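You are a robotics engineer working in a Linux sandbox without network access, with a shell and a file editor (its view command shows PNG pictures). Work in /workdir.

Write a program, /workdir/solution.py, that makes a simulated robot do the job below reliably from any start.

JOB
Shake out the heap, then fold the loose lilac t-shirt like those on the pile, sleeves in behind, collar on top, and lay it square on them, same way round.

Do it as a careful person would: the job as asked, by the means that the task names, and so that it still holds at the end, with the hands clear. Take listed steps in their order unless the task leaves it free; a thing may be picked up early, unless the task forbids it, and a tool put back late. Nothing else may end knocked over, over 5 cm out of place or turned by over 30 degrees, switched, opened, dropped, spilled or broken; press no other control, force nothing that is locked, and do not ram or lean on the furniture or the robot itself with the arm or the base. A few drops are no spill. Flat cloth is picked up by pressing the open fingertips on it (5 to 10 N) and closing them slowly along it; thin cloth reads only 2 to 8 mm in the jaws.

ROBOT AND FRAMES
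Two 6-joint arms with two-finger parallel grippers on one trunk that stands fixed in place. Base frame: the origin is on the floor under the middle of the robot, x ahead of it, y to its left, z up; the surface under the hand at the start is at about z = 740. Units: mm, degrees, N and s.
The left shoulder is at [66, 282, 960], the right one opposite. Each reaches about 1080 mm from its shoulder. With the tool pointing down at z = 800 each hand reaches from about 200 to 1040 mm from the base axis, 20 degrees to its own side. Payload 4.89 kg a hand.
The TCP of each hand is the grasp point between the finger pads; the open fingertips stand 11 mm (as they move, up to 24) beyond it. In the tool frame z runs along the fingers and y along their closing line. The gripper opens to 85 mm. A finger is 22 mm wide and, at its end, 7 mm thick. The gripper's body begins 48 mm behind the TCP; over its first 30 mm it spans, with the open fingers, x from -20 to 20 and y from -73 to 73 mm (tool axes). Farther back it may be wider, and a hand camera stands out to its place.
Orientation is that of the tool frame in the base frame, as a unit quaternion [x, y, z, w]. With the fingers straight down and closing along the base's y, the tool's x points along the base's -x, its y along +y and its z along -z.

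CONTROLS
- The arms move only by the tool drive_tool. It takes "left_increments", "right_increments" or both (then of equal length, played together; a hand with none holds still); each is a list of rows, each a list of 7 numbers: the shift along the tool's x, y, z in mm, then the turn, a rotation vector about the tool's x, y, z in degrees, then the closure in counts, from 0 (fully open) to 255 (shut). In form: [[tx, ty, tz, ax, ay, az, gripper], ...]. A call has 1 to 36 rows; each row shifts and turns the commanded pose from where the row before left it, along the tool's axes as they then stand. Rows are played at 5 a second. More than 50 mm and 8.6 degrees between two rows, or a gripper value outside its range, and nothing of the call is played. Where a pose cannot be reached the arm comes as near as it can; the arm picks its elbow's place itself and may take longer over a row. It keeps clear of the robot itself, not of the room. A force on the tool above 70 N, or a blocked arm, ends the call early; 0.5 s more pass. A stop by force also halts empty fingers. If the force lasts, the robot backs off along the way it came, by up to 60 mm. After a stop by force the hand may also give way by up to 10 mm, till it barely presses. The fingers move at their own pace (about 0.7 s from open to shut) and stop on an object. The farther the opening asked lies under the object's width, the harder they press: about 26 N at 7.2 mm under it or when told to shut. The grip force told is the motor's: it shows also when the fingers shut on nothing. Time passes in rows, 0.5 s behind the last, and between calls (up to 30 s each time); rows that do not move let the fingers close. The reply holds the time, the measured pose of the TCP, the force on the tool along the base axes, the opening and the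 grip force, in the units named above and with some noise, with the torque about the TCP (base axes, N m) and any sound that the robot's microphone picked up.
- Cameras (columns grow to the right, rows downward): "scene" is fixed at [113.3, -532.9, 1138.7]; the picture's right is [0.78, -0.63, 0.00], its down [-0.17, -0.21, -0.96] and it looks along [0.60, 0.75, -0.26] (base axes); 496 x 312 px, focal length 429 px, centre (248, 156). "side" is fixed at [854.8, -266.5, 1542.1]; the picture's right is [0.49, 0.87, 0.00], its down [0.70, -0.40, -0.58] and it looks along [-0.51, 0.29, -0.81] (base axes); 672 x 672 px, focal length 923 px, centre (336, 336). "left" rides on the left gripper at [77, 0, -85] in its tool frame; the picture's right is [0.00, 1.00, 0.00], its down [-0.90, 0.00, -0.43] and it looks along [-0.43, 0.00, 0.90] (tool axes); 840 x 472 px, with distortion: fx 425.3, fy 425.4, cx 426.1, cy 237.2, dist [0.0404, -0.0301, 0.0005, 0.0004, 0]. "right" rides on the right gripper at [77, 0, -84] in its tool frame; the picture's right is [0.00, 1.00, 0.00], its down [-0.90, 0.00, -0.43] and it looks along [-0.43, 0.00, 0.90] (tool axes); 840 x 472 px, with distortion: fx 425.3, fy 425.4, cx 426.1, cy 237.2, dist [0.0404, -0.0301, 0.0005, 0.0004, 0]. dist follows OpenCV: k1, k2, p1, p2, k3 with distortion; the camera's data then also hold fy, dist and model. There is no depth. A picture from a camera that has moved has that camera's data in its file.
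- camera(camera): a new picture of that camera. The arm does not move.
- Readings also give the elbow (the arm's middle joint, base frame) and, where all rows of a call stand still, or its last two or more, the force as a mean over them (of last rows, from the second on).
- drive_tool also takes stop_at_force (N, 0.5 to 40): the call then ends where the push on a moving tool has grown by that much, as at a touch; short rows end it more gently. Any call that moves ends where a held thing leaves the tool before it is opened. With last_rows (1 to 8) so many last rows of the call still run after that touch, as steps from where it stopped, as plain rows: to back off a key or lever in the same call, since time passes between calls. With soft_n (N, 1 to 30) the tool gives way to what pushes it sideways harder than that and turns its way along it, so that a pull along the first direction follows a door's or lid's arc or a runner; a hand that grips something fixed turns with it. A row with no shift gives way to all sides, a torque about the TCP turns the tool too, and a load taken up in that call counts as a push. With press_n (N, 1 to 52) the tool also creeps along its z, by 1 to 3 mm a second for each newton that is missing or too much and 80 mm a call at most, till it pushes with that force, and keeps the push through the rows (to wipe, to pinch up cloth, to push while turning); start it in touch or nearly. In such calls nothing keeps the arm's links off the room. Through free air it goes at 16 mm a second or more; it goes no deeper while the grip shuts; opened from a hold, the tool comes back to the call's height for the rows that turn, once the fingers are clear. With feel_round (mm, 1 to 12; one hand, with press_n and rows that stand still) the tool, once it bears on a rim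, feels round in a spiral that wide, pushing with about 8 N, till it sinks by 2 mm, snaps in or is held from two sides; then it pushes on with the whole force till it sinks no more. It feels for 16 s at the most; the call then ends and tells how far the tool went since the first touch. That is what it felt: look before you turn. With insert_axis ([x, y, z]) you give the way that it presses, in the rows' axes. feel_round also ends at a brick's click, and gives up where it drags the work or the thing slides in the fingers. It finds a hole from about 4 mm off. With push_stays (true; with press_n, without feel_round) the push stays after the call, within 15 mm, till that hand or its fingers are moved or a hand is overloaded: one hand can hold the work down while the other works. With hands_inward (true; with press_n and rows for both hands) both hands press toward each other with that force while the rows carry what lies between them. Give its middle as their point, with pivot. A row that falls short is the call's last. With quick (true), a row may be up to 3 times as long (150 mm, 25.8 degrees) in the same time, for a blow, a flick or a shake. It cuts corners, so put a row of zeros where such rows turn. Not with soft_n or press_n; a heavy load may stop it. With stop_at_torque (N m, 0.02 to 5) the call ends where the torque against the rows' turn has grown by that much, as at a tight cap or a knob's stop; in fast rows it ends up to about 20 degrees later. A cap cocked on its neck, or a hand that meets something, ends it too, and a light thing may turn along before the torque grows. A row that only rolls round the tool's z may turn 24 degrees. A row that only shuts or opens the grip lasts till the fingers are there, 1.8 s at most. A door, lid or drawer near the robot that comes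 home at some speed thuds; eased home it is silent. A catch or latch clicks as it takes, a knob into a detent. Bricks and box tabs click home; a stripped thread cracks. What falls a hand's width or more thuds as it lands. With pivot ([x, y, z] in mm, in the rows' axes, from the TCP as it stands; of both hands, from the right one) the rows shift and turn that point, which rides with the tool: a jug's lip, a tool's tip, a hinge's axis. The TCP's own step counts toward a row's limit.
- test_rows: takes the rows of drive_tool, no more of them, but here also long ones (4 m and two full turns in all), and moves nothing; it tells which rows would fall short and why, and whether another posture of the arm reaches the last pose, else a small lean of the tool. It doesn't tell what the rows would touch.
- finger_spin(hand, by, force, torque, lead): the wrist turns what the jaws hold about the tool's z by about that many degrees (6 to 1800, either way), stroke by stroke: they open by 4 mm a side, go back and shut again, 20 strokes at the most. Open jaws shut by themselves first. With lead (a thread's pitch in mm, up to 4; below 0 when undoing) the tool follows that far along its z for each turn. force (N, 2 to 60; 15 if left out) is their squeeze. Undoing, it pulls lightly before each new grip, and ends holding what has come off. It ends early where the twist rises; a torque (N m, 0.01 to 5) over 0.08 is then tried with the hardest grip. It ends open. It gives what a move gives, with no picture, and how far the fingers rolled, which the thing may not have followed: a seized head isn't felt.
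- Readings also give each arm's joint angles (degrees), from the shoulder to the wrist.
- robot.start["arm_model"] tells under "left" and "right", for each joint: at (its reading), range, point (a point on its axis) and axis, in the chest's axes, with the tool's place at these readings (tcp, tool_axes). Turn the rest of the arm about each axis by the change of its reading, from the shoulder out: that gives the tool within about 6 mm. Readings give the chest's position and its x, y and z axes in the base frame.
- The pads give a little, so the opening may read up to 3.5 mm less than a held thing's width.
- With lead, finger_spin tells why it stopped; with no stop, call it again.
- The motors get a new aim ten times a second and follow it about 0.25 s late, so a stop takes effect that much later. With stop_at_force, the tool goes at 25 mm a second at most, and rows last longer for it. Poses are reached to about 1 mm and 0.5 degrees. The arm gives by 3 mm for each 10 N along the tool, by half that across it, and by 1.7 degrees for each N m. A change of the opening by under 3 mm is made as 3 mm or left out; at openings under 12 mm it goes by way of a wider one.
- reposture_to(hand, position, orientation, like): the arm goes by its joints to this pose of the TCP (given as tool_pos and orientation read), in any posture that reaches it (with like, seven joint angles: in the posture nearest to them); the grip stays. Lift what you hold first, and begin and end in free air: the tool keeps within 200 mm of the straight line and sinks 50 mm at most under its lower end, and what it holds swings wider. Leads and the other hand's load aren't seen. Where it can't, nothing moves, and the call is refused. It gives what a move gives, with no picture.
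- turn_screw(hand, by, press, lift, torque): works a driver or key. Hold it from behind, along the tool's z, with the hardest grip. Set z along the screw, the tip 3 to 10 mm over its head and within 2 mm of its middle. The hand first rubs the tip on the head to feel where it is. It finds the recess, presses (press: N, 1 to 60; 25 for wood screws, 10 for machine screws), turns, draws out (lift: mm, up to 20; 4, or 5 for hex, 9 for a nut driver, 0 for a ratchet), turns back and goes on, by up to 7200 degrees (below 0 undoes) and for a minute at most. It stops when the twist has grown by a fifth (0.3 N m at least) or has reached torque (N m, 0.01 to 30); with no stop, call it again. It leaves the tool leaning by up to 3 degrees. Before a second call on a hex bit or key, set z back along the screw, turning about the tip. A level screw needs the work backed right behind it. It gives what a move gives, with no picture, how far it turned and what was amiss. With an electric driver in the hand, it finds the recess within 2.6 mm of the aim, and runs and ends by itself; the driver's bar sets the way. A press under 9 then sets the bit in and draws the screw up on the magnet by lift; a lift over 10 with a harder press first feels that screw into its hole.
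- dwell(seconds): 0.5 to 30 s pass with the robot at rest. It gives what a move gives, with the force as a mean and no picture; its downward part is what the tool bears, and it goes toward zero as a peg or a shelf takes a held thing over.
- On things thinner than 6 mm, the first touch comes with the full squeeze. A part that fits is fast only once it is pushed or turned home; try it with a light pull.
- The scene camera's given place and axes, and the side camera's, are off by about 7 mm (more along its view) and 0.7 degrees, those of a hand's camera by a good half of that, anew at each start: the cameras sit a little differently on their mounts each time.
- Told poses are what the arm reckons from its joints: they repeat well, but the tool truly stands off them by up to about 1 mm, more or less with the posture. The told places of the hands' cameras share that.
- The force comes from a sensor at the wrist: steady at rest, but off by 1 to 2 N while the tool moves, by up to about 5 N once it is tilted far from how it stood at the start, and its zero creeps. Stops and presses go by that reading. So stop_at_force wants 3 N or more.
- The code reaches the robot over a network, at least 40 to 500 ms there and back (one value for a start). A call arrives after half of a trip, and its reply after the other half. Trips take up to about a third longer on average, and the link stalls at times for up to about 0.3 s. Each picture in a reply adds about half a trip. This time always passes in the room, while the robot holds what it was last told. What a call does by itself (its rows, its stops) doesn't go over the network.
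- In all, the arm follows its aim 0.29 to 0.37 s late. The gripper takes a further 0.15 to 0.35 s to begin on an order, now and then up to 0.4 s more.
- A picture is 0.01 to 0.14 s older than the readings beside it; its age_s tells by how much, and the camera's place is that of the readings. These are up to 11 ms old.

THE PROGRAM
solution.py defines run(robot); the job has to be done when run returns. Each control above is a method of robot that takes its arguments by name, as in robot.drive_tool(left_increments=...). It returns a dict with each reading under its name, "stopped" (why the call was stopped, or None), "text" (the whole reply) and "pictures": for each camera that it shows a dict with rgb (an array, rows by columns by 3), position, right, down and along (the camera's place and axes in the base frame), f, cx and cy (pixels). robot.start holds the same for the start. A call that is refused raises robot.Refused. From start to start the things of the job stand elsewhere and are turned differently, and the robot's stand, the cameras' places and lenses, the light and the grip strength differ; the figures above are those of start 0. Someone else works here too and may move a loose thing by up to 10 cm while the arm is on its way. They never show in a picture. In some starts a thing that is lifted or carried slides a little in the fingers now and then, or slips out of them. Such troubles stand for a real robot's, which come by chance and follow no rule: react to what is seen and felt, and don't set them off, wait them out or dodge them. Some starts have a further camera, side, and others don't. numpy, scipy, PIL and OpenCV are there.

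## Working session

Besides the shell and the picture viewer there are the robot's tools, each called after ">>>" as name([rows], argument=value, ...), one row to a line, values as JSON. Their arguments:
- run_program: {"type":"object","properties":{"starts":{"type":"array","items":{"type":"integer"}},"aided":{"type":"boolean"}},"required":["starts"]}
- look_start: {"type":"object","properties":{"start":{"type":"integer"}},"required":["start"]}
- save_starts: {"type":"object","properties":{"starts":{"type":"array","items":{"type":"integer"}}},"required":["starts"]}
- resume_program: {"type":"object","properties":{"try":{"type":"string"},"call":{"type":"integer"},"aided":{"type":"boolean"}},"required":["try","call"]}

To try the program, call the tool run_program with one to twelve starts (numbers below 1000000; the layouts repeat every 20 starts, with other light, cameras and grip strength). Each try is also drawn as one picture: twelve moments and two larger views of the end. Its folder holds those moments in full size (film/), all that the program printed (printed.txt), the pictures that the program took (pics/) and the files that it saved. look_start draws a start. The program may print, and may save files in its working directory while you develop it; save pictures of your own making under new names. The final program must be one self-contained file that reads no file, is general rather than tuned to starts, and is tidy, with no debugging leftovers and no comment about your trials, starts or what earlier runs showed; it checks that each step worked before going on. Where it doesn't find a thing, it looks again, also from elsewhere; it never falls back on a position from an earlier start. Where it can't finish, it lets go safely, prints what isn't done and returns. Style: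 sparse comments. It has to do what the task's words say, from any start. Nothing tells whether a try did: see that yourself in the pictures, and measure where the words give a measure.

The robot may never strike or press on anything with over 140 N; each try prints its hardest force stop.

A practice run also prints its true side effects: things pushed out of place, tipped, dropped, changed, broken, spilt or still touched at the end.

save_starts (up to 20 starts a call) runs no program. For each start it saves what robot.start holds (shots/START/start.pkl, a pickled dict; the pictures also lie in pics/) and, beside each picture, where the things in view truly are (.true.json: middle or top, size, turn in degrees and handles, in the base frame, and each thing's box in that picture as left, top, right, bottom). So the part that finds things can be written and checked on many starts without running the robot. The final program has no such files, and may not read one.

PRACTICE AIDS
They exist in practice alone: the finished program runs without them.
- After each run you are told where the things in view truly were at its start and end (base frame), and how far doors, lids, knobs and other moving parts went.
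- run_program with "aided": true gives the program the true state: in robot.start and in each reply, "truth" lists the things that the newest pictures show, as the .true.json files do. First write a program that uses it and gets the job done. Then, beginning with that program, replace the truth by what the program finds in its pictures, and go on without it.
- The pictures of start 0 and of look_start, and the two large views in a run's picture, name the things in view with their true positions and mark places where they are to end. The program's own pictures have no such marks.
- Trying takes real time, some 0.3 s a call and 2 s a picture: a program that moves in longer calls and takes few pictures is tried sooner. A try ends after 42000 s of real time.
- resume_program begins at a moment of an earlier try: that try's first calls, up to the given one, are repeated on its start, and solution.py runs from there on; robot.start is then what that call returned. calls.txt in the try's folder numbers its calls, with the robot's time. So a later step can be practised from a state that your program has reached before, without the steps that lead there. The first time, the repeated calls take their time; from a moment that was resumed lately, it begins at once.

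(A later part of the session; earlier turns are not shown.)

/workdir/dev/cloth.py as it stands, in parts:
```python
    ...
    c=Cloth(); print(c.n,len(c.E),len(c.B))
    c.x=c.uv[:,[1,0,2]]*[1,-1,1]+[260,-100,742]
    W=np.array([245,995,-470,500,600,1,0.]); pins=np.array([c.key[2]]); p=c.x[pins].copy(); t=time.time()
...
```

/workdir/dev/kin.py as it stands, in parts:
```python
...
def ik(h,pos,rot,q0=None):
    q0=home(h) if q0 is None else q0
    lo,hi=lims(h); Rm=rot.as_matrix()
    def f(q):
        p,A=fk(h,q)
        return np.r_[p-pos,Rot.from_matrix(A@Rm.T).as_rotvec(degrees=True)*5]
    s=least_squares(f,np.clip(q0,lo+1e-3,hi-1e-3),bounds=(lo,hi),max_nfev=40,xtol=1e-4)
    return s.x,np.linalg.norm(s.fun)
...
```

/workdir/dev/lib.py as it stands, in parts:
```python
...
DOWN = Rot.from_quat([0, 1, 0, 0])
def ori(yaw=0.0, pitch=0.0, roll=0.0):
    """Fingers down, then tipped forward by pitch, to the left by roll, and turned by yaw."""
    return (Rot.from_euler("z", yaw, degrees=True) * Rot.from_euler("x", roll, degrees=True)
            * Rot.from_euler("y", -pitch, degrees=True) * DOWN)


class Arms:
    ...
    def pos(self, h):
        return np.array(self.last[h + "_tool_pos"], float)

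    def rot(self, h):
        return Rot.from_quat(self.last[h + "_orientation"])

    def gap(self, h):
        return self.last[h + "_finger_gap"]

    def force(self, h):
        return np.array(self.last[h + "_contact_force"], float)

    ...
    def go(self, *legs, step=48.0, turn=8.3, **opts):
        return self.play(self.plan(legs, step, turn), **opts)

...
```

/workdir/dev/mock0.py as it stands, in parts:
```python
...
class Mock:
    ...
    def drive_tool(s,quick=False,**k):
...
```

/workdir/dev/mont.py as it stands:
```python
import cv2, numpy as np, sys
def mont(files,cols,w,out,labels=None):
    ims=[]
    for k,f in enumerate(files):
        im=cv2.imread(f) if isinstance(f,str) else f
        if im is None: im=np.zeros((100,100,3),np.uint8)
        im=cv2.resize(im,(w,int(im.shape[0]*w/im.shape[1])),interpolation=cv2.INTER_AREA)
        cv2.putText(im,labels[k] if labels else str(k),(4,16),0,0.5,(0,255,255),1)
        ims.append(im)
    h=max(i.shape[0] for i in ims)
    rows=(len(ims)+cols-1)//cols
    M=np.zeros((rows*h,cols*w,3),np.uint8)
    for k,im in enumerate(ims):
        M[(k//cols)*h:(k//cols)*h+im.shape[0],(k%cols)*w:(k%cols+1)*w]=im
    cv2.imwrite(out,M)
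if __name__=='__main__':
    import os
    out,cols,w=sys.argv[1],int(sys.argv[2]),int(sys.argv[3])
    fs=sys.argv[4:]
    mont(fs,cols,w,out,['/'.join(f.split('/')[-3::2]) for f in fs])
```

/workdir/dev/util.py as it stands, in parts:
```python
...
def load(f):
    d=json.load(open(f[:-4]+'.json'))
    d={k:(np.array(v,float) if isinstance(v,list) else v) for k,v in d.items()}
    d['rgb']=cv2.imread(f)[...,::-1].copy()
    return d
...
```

View /workdir/dev/m.png

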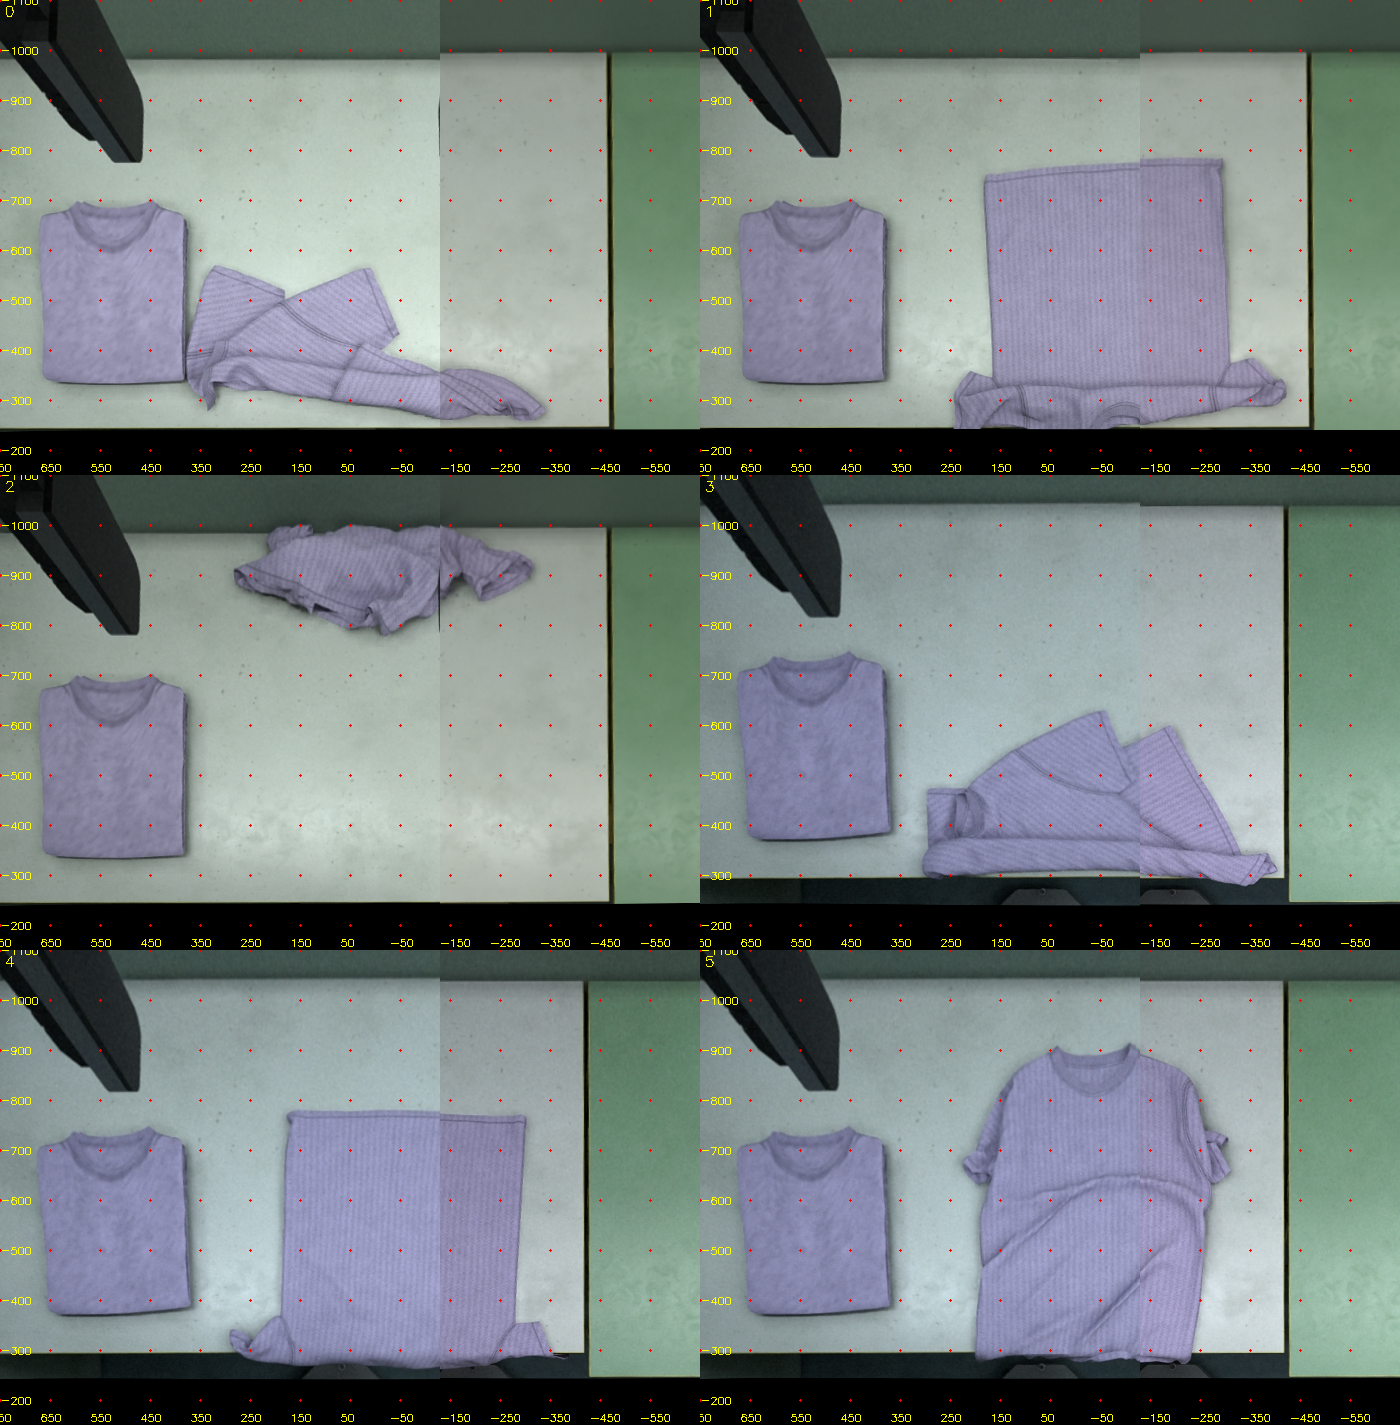

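```bash
cd /workdir/dev; cat > t1.py <<'E'
import pickle, json, glob, numpy as np
from kin import *
from lib import ori
near={k:245 for k in range(20)}; near.update({k:295 for k in (2,7,12,15,17,18,19)}); near[16]=395
for k in range(20):
    T=None
    for f in glob.glob(f'../shots/{k}/pics/*.true.json'):
        d=json.load(open(f)); d=d if isinstance(d,list) else d.get('things',d)
        for t in d:
            if t['name'].startswith('folded') and t['centre'][2]>760: T=t
    if T is None: print(k,'none'); continue
    c=np.array(T['centre'][:2]); a=np.radians(T['yaw']+90); u=np.array([np.cos(a),np.sin(a)]); v=np.array([-u[1],u[0]])
    r=lambda p:np.hypot(p[0]-60,p[1]+420)
    s=pickle.load(open(f'../shots/{k}/start.pkl','rb'))
    print(k,near[k],c,round(T['yaw']+90),'shoulder r %.0f  fold end r %.0f  mid side r %.0f'%(r(c+135*u-120*v),r(c-160*u-120*v),r(c-120*v)),'pile ymin %.0f'%min((c+a*186*u-143*v)[1] for a in(-1,1)), 'near gap %.0f'%(c[0]-186-near[k]))
for pitch in (0,15,30,45,55,65,75,85):
    best=0
    for r in range(880,1160,10):
        az=np.radians(48); p=np.array([60+r*np.cos(az),-420+r*np.sin(az),800])
        q,e=ik('right',p,ori(48-7,pitch),None if best==0 else q)
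        if e<1: best=r; qb=q
        else: break
    print(pitch,best,qb.round())
E
python3 t1.py; cat ../shots/0/pics/000_side.true.json | head -c 1500
```

```text
0 245 [497. 445.] -3 shoulder r 930  fold end r 801  mid side r 861 pile ymin 292 near gap 66
1 245 [536. 338.] 7 shoulder r 905  fold end r 703  mid side r 806 pile ymin 173 near gap 105
2 295 [636. 452.] 14 shoulder r 1078  fold end r 846  mid side r 968 pile ymin 268 near gap 155
3 245 [579. 478.] -21 shoulder r 952  fold end r 904  mid side r 919 pile ymin 278 near gap 148
4 245 [520. 510.] 0 shoulder r 1005  fold end r 864  mid side r 932 pile ymin 367 near gap 89
5 245 [484. 405.] 5 shoulder r 915  fold end r 744  mid side r 829 pile ymin 246 near gap 53
6 245 [549. 405.] -12 shoulder r 904  fold end r 802  mid side r 846 pile ymin 226 near gap 118
7 295 [581. 535.] 2 shoulder r 1068  fold end r 906  mid side r 986 pile ymin 386 near gap 100
8 245 [490. 422.] -5 shoulder r 901  fold end r 781  mid side r 835 pile ymin 263 near gap 59
9 245 [531. 342.] -13 shoulder r 842  fold end r 739  mid side r 783 pile ymin 161 near gap 100
10 245 [511. 352.] -2 shoulder r 870  fold end r 718  mid side r 790 pile ymin 203 near gap 80
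11 245 [505. 368.] -3 shoulder r 875  fold end r 732  mid side r 799 pile ymin 215 near gap 74
12 295 [652. 387.] 1 shoulder r 1003  fold end r 810  mid side r 908 pile ymin 241 near gap 171
13 245 [513. 499.] 0 shoulder r 992  fold end r 851  mid side r 918 pile ymin 356 near gap 82
14 245 [564. 515.] -16 shoulder r 986  fold end r 920  mid side r 945 pile ymin 326 near gap 133
15 295 [557. 509.] 3 shoulder r 1036  fold end r 871  mid side r 953 pile ymin 356 near gap 76
16 395 [711. 471.] 8 shoulder r 1126  fold end r 906  mid side r 1021 pile ymin 304 near gap 130
17 295 [541. 475.] -2 shoulder r 984  fold end r 843  mid side r 910 pile ymin 326 near gap 60
18 295 [638. 449.] 8 shoulder r 1059  fold end r 849  mid side r 957 pile ymin 282 near gap 157
19 295 [544. 487.] -11 shoulder r 967  fold end r 874  mid side r 914 pile ymin 311 near gap 63
0 920 [40. 80.  9. 89. 90. -1.]
15 980 [ 40.  81.  11. 108.  90.  -1.]
30 1030 [ 40.  85.  11. 126.  90.  -0.]
45 1060 [ 41.  88.  13. 146.  90.  -0.]
55 1070 [ 41.  92.  12. 159.  90.  -0.]
65 1070 [ 41.  95.  11. 171.  90.  -0.]
75 1060 [ 41. 100.   8. 183.  90.  -0.]
85 1040 [ 40. 106.   2. 193.  89.  -0.]
{"time_s": 0.0, "things": [{"name": "lilac t-shirt", "centre": [500.0, 52.0, 784.0], "corners": [[409.0, 123.0, 743.0], [434.0, -93.0, 747.0], [609.0, -19.0, 750.0], [563.0, 128.0, 802.0]], "top_z": 884.0, "own_corners": [[406.0, 44.0, 744.0], [510.0, 71.0, 742.0], [419.0, -73.0, 752.0], [431.0, 112.0, 741.0]], "lies_open": 0.12, "neck": [609.0, 21.0, 745.0], "box": [278, 287, 554, 547]}, {"name": "folded lilac t-shirt", "centre": [497.0, 445.0, 769.0], "size": [286.0, 372.0, 20.0], "yaw": -93.0, "tilt": 0, "foot_top_z": [760.0, 779.0], "box": [546, 141, 672, 346]}, {"name": "folded lilac t-shirt", "centre": [513.0, 444.0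, 749.0], "size": [286.0, 372.0, 20.0], "yaw": -96.0, "tilt": 0, "foot_top_z": [736.0, 762.0], "box": [559, 214, 672, 359]}]}
```

```bash
cd /workdir/dev
sed -i 's/c.x=c.uv\[:,\[1,0,2\]\]\*\[1,-1,1\]+\[260,-100,742\]/c.x=np.ascontiguousarray(c.uv[:,[1,0,2]]*[1,-1,1]+[260,-100,742])/' cloth.py; python3 cloth.py; sed -n 80,200p jit.py; python3 -c "
import pickle;m=pickle.load(open('/workdir/shots/0/start.pkl','rb'))['arm_model'];print(m)"; lscpu | grep -E 'Model name|Flags' | cut -c1-900
```

```text
1596 4625 4465
199 0 [[-0.18 -0.37 -0.74]] [[311.0, 224.0, 742.0], [319.0, -252.0, 742.0], [770.0, 252.0, 1040.0], [851.0, -312.0, 742.0], [947.0, 68.0, 747.0]] 322.0
399 0 [[-0.04 -0.09 -1.35]] [[725.0, 457.0, 809.0], [469.0, 71.0, 742.0], [770.0, 252.0, 1340.0], [950.0, 127.0, 742.0], [827.0, 374.0, 965.0]] 728.0
599 75 [[ 0.01  0.   -1.52]] [[698.0, 288.0, 1055.0], [677.0, 282.0, 842.0], [770.0, 252.0, 1640.0], [833.0, 290.0, 927.0], [689.0, 217.0, 1258.0]] 334.0
799 126 [[ 0.03  0.01 -1.5 ]] [[679.0, 226.0, 1106.0], [702.0, 270.0, 890.0], [770.0, 252.0, 1692.0], [834.0, 325.0, 982.0], [673.0, 235.0, 1315.0]] 291.0
999 163 [[ 0.   -0.   -1.49]] [[691.0, 179.0, 1111.0], [761.0, 240.0, 888.0], [770.0, 252.0, 1692.0], [847.0, 314.0, 981.0], [684.0, 238.0, 1309.0]] 72.0
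1199 192 [[-0.   -0.   -1.46]] [[693.0, 178.0, 1112.0], [770.0, 245.0, 888.0], [770.0, 252.0, 1692.0], [853.0, 306.0, 981.0], [685.0, 253.0, 1308.0]] 25.0
1399 176 [[ 0.    0.   -1.47]] [[687.0, 182.0, 1112.0], [767.0, 251.0, 888.0], [770.0, 252.0, 1692.0], [857.0, 301.0, 981.0], [684.0, 260.0, 1308.0]] 27.0
5.481263160705566
            if nm=='sqrt': s.e(b'\xf2',0,b'\x0f\x51',f,f)
            elif nm=='abs': s.e(b'',0,b'\x0f\x57',f+1,f+1); s.e(b'\xf2',0,b'\x0f\x5c',f+1,f); s.e(b'\xf2',0,b'\x0f\x5f',f,f+1)
            else:
                for a in n.args[1:]: s.e(b'\xf2',0,{'min':b'\x0f\x5d','max':b'\x0f\x5f'}[nm],f,s.opd(a,f+1,k))
    def cond(s,n,no):
        if isinstance(n,ast.BoolOp):
            if isinstance(n.op,ast.And):
                for v in n.values: s.cond(v,no)
            else:
                yes=s.new()
                for v in n.values: nx=s.new(); s.cond(v,nx); s.jmp(yes); s.at(nx)
                s.jmp(no); s.at(yes)
            return
        a,b,o=n.left,n.comparators[0],type(n.ops[0])
        if 'd' in (s.t(a),s.t(b)):
            s.F(a,0); s.e(b'\x66',0,b'\x0f\x2e',0,s.opd(b,1,0)); cc={ast.Lt:3,ast.LtE:7,ast.Gt:6,ast.GtE:2,ast.Eq:5,ast.NotEq:4}[o]
        else:
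            s.I(a,0); s.I(b,1); s.e(b'',1,b'\x3b',0,1); cc={ast.Lt:13,ast.LtE:15,ast.Gt:14,ast.GtE:12,ast.Eq:5,ast.NotEq:4}[o]
        s.jmp(no,cc)
    def put(s,t,v):
        if isinstance(t,ast.Name):
            ty=s.ty.get(t.id) or s.t(v); o=s.var(t.id,ty)
            if ty=='d': s.F(v,0); s.e(b'\xf2',0,b'\x0f\x11',0,('f',o))
            else: s.I(v,0); s.e(b'',1,b'\x89',0,('f',o))
        elif s.t(t)=='d': s.F(v,0); s.e(b'\xf2',0,b'\x0f\x11',0,s.addr(t,0,1))
        else: s.I(v,0); s.e(b'',0,b'\x89',0,s.addr(t,1,0))
    def block(s,body):
        for n in body:
            if isinstance(n,ast.Assign): s.put(n.targets[0],n.value)
            elif isinstance(n,ast.AugAssign): s.put(n.target,ast.BinOp(n.target,n.op,n.value))
            elif isinstance(n,ast.If):
                no,end=s.new(),s.new(); s.cond(n.test,no); s.block(n.body)
                if n.orelse: s.jmp(end)
                s.at(no); s.block(n.orelse); s.at(end)
            elif isinstance(n,(ast.For,ast.While)):
                top,nx,end=s.new(),s.new(),s.new()
                if isinstance(n,ast.For):
                    a=n.iter.args
                    if len(a)==1: a=[ast.Constant(0)]+a
                    lim=ast.Name('_l%d'%top); s.put(n.target,a[0]); s.put(lim,a[1]); test=ast.Compare(n.target,[ast.Lt()],[lim])
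                else: test=n.test
                s.at(top); s.cond(test,end); s.loops.append((nx,end)); s.block(n.body); s.loops.pop(); s.at(nx)
                if isinstance(n,ast.For): s.put(n.target,ast.BinOp(n.target,ast.Add(),a[2] if len(a)>2 else ast.Constant(1)))
                s.jmp(top); s.at(end)
            elif isinstance(n,ast.Continue): s.jmp(s.loops[-1][0])
            elif isinstance(n,ast.Break): s.jmp(s.loops[-1][1])
            else: raise SyntaxError(ast.unparse(n))
jit=C
{'left': {'at': [-2.53, 23.36, 0.0, 84.67, 108.04, 89.99, -2.54], 'range': [[-170.0, 170.0], [-95.0, 112.0], [0.0, 0.0], [2.0, 164.0], [-66.0, 273.0], [-170.0, 170.0], [-175.0, 175.0]], 'point': [[60.0, 420.0, 0.0], [66.1, 282.1, 0.0], [66.1, 282.1, 0.0], [228.7, 420.5, 390.2], [601.1, 436.9, 268.9], [606.7, 310.1, 268.9], [706.6, 314.5, 168.9]], 'axis': [[0.0, 0.0, -1.0], [-0.0442, 0.999, 0.0], [0.0, 0.0, 0.0], [-0.0442, 0.999, 0.0], [0.0442, -0.999, 0.0], [0.999, 0.0442, 0.0002], [-0.0003, 0.0002, 1.0]], 'slides': [False, False, False, False, False, False, False], 'tcp': [706.6, 314.4, 26.8], 'tool_axes': [[-1.0, 0.0, -0.0003], [0.0, 1.0, -0.0002], [0.0003, -0.0002, -1.0]]}, 'right': {'at': [10.04, 0.95, 0.0, 98.83, 99.79, 89.92, 10.0], 'range': [[-170.0, 170.0], [-95.0, 112.0], [0.0, 0.0], [2.0, 164.0], [-66.0, 273.0], [-170.0, 170.0], [-175.0, 175.0]], 'point': [[60.0, -420.0, 0.0], [35.9, -284.1, 0.0], [35.9, -284.1, 0.0], [65.7, -411.9, 424.9], [446.1, -344.5, 358.4], [424.0, -219.5, 358.4], [522.4, -201.9, 258.4]], 'axis': [[0.0, 0.0, 1.0], [-0.1743, 0.9847, 0.0], [0.0, 0.0, 0.0], [-0.1743, 0.9847, 0.0], [0.1743, -0.9847, 0.0], [-0.9847, -0.1743, -0.0002], [-0.0001, 0.0014, -1.0]], 'slides': [False, False, False, False, False, False, False], 'tcp': [522.4, -201.7, 116.4], 'tool_axes':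 [[-1.0, -0.0006, 0.0001], [-0.0006, 1.0, 0.0014], [-0.0001, 0.0014, -1.0]]}}bash: lscpu: command not found
```

```bash
cd /workdir/dev; python3 mont.py m.png 3 520 ../runs/005_start4/pics/0{14,29}_left.png ../runs/005_start15/pics/0{14,29}_left.png ../runs/005_start4/pics/*[45]_scene.png ../runs/005_start4/pics/0[68]3_scene.png ../runs/005_start15/pics/0[468]?_scene.png ../runs/005_start4/pics/0{16,32}_left.png
```

```text
(no output)
```

View /workdir/dev/m.png

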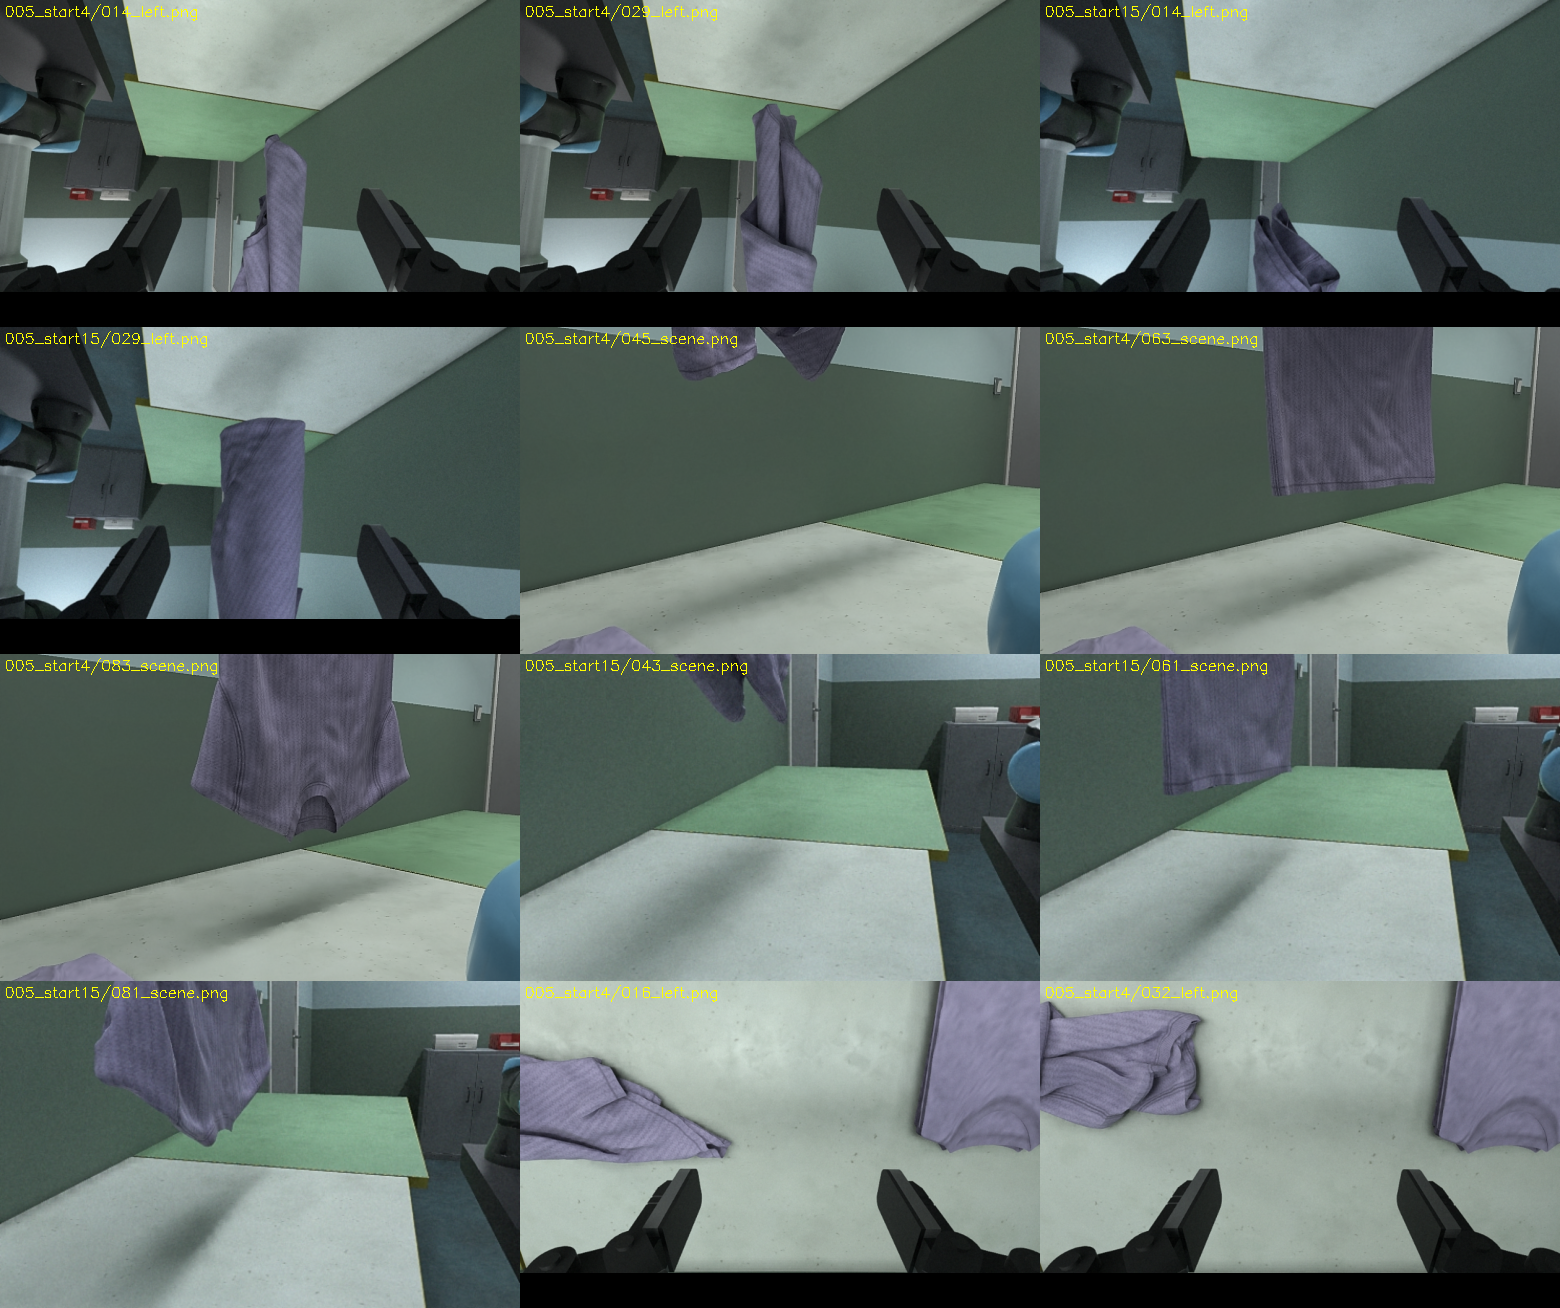

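```bash
cd /workdir; sed -n 1,14p runs/005_start4/calls.txt | cut -c1-260; cat > dev/p4.py <<'E'

import time
SIDE = {"left": 1, "right": -1}
def rows_of(a, h, way):
    p, r = a.pos(h), a.rot(h); rows = []
    for q, s in way:
        q = np.array(q, float)
        rows.append([*map(float, r.inv().apply(q - p)), *map(float, (r.inv() * s).as_rotvec(degrees=True)), 0]); p, r = q, s
    return rows

def run(robot):
    a = Arms(robot); t0 = time.time()
    print('real start', t0)
    a.go({'left': ([450, 450, 1200], ori(0, 0), 0), 'right': ([600, -300, 1000], ori(0, 0), 0)}, step=90, turn=16, quick=True)
    first = True
    for yaw, pitch in ((0, 0), (0, -20), (90, 0), (-90, 0), (-150, 0), (150, 0), (0, 20)):
        for y in (-520, -420, -330, -250, -150, 0):
            o = ori(0, pitch) * Rot.from_euler('z', -yaw, degrees=True)
            way = [([600, y, 900], Rot.from_rotvec((o * DOWN.inv()).as_rotvec() / 2) * DOWN), ([520, y, 770], o)] + [([500 - 10 * i, y, 770], o) for i in range(32)]
            r = robot.test_rows(right_increments=rows_of(a, 'right', way))
            if first: print(r.keys()); first = False
            print('yaw', yaw, 'pitch', pitch, 'y', y, '|', r['text'][:330].replace('\n', ' / '))
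    print('real', time.time() - t0)
    def log(s):
        print(s, a.last['clock'], 'real', round(time.time() - t0), a.pos('right').round(1), a.gap('right'), a.force('right'), a.pos('left').round(1), a.gap('left'), a.force('left'), a.last['stopped'], flush=True)
    Z = [0] * 6
    spots = {'right': [750, -330], 'left': [850, 200]}
    def trial(name, hands, opening, rows, z=757, pitch=0, **opts):
        a.go({h: ([*spots[h], 830], ori(0, pitch), opening) for h in hands}, step=90, turn=16, quick=True)
        a.go({h: ([*spots[h], z], ori(0, pitch), opening) for h in hands}, step=35)
        log(name + ' low')
        try:
            for rr in rows:
                a.last = robot.drive_tool(**{h + '_increments': rr for h in hands}, **opts)
                log(name + ' call')
        except robot.Refused as e:
            print('refused', e)
        for h in hands: a.grip[h] = 255
        a.go({h: (a.pos(h) + [0, 0, 40],) for h in hands})
    R = ['right']; B = ['left', 'right']
    trial('one row', R, 0, [[Z + [0], Z + [255]]], press_n=7)
    print(a.last['text'])
    trial('split', R, 0, [[Z + [0]] * 3, [Z + [255]]], press_n=7)
    trial('three', R, 0, [[Z + [0]] * 3 + [Z + [85], Z + [170], Z + [255]]], press_n=7)
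    trial('half', R, 100, [[Z + [100]] * 3 + [Z + [255]]], z=766, press_n=7)
    trial('half split', R, 100, [[Z + [100]] * 3, [Z + [180]], [Z + [255]]], z=766, press_n=7)
    trial('both half', B, 100, [[Z + [100]] * 3 + [Z + [255]]], z=766, press_n=7)
    trial('both half 3', B, 100, [[Z + [100]] * 3 + [Z + [150], Z + [200], Z + [255]]], z=766, press_n=7)
    trial('both moving', B, 100, [[Z + [100]] * 3 + [[0.3 * (-1) ** i, 0, 0, 0, 0, 0, int(g)] for i, g in enumerate(np.linspace(120, 255, 8))] + [Z + [255]]], z=766, press_n=7)
    trial('tilt', R, 100, [[Z + [100]] * 3, [Z + [255]]], z=770, pitch=25, press_n=7)
    for g in (0, 50, 100, 140, 180, 220, 255):
        trial('height %d' % g, R, g, [[Z + [g]] * 6], z=756 + 12 * min(1, g / 150), press_n=7)
E
cat dev/lib.py dev/p4.py > solution.py
```

```text
1 2.0 s drive_tool
2 2.1 s camera
3 2.5 s camera
4 4.7 s drive_tool
5 6.3 s drive_tool
6 7.7 s drive_tool
7 12.9 s drive_tool
8 14.1 s drive_tool
9 17.8 s drive_tool
10 21.7 s drive_tool
11 21.8 s camera
12 26.7 s drive_tool
13 26.8 s camera
14 29.9 s drive_tool
```

>>> run_program(starts=[0], aided=true)

```text
start 0: the program ran to its end; ended at 124 s after 111 calls; force stops 0; side effects: none; picture: runs/006_start0/film.png
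truly, at the start (base frame, mm): lilac t-shirt middle [500.0, 52.0, 784.0], its own corners (two of the hem, then the upper outer ends) [[406.0, 44.0, 744.0], [510.0, 71.0, 742.0], [419.0, -73.0, 752.0], [431.0, 112.0, 741.0]], the middle of its top edge [609.0, 21.0, 745.0], 12% lying open; folded lilac t-shirt middle [497.0, 445.0, 769.0], turned -93.0 degrees; folded lilac t-shirt middle [513.0, 444.0, 749.0], turned -96.0 degrees
truly, at the end (base frame, mm): lilac t-shirt middle [500.0, 52.0, 784.0], its own corners (two of the hem, then the upper outer ends) [[406.0, 44.0, 744.0], [510.0, 71.0, 742.0], [419.0, -73.0, 752.0], [431.0, 112.0, 741.0]], the middle of its top edge [609.0, 21.0, 745.0], 12% lying open; folded lilac t-shirt middle [497.0, 445.0, 769.0], turned -93.0 degrees; folded lilac t-shirt middle [513.0, 444.0, 749.0], turned -96.0 degrees
left the tool; the commanded pose is now the measured one
both moving low 65.1 real 198 [ 751.  -330.3  766. ] 52.0 [0.6 0.7 1. ] [849.9 200.1 765.5] 51.1 [-0.1 -0.2 -0.3] None
both moving call 67.3 real 204 [ 750.5 -329.5  763.8] 35.6 [0.7 0.7 1.5] [850.  199.7 762.9] 36.9 [ 0.5 -0.5  0.9] stopped in row 5 (left hand): the held thing left the tool; the commanded pose is now the measured one
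tilt low 71.6 real 214 [ 749.9 -330.4  769.5] 51.6 [-0.7  0.8 -0.4] [850.5 199.9 802.4] 0.0 [-0.2 -0.4 -1. ] None
tilt call 73.0 real 218 [ 752.6 -330.4  764. ] 51.6 [-0.3  0.7  0.8] [850.4 199.9 802.5] 0.0 [-0.3  0.  -0.5] None
tilt call 75.0 real 224 [ 752.9 -330.7  767. ] 0.0 [0.4 1.1 0.9] [850.4 200.  802.5] 0.0 [-0.1 -0.2 -0.8] stopped in row 1 (right hand): the held thing left the tool; the commanded pose is now the measured one
height 0 low 79.7 real 235 [ 749.8 -329.9  756.8] 84.8 [-0.2  1.   0.2] [850.5 199.9 802.4] 0.0 [0.2 0.  0. ] None
height 0 call 81.7 real 240 [ 750.  -330.   751.5] 85.6 [-2.3  1.1  7.4] [850.3 199.9 802.6] 0.0 [0.2 0.  0. ] None
height 50 low 87.5 real 256 [ 749.6 -330.2  760. ] 68.8 [0.2 1.2 0.2] [850.5 199.9 802.5] 0.0 [ 0.9  0.7 -0.7] None
height 50 call 90.2 real 262 [ 749.6 -330.1  758.4] 64.3 [-2.9  1.6 11.3] [850.2 200.  802.7] 0.0 [ 0.6  0.7 -0.7] None
height 100 low 94.2 real 274 [ 750.6 -329.5  763.8] 51.6 [-0.2  1.9  0.1] [850.4 199.9 802.5] 0.0 [ 0.6 -0.1  0.1] None
height 100 call 96.3 real 280 [ 750.2 -329.4  761.1] 51.6 [-2.   1.2  6.4] [850.3 200.  802.6] 0.0 [ 0.6 -0.1  0. ] None
height 140 low 100.9 real 296 [ 749.4 -330.   767.5] 38.8 [-0.2  1.1  0.5] [850.4 199.9 802.5] 0.0 [0.8 0.4 0.1] None
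height 140 call 103.7 real 305 [ 749.6 -329.8  763.1] 38.8 [-3.2  1.2  7.7] [850.3 200.  802.6] 0.0 [0.7 0.3 0.4] None
height 180 low 108.4 real 321 [ 749.3 -329.6  768.3] 24.8 [-0.3  1.5 -0.5] [850.4 199.9 802.5] 0.0 [0.3 1.2 0.3] None
height 180 call 110.5 real 327 [ 749.3 -329.7  764.5] 24.8 [-3.   0.4  6.5] [850.3 199.9 802.6] 0.0 [0.3 0.9 0.3] None
height 220 low 115.1 real 340 [ 750.3 -330.1  768. ] 12.0 [-0.5  0.8 -0.2] [850.5 199.9 802.4] 0.0 [ 0.3  0.1 -1.3] None
height 220 call 117.2 real 346 [ 750.5 -330.3  764.7] 12.0 [-2.8  1.5  7. ] [850.3 200.  802.6] 0.0 [ 0.4 -0.3 -1.2] None
height 255 low 121.2 real 358 [ 749.8 -330.   768.2] 0.0 [-0.3  1.3  0.4] [850.4 199.9 802.6] 0.0 [-0.2 -0.5 -0.2] None
height 255 call 123.2 real 364 [ 750.  -330.2  764.4] 0.0 [-2.1  1.5  7.1] [850.3 200.  802.6] 0.0 [-0.3 -0.6 -0.6] None
```

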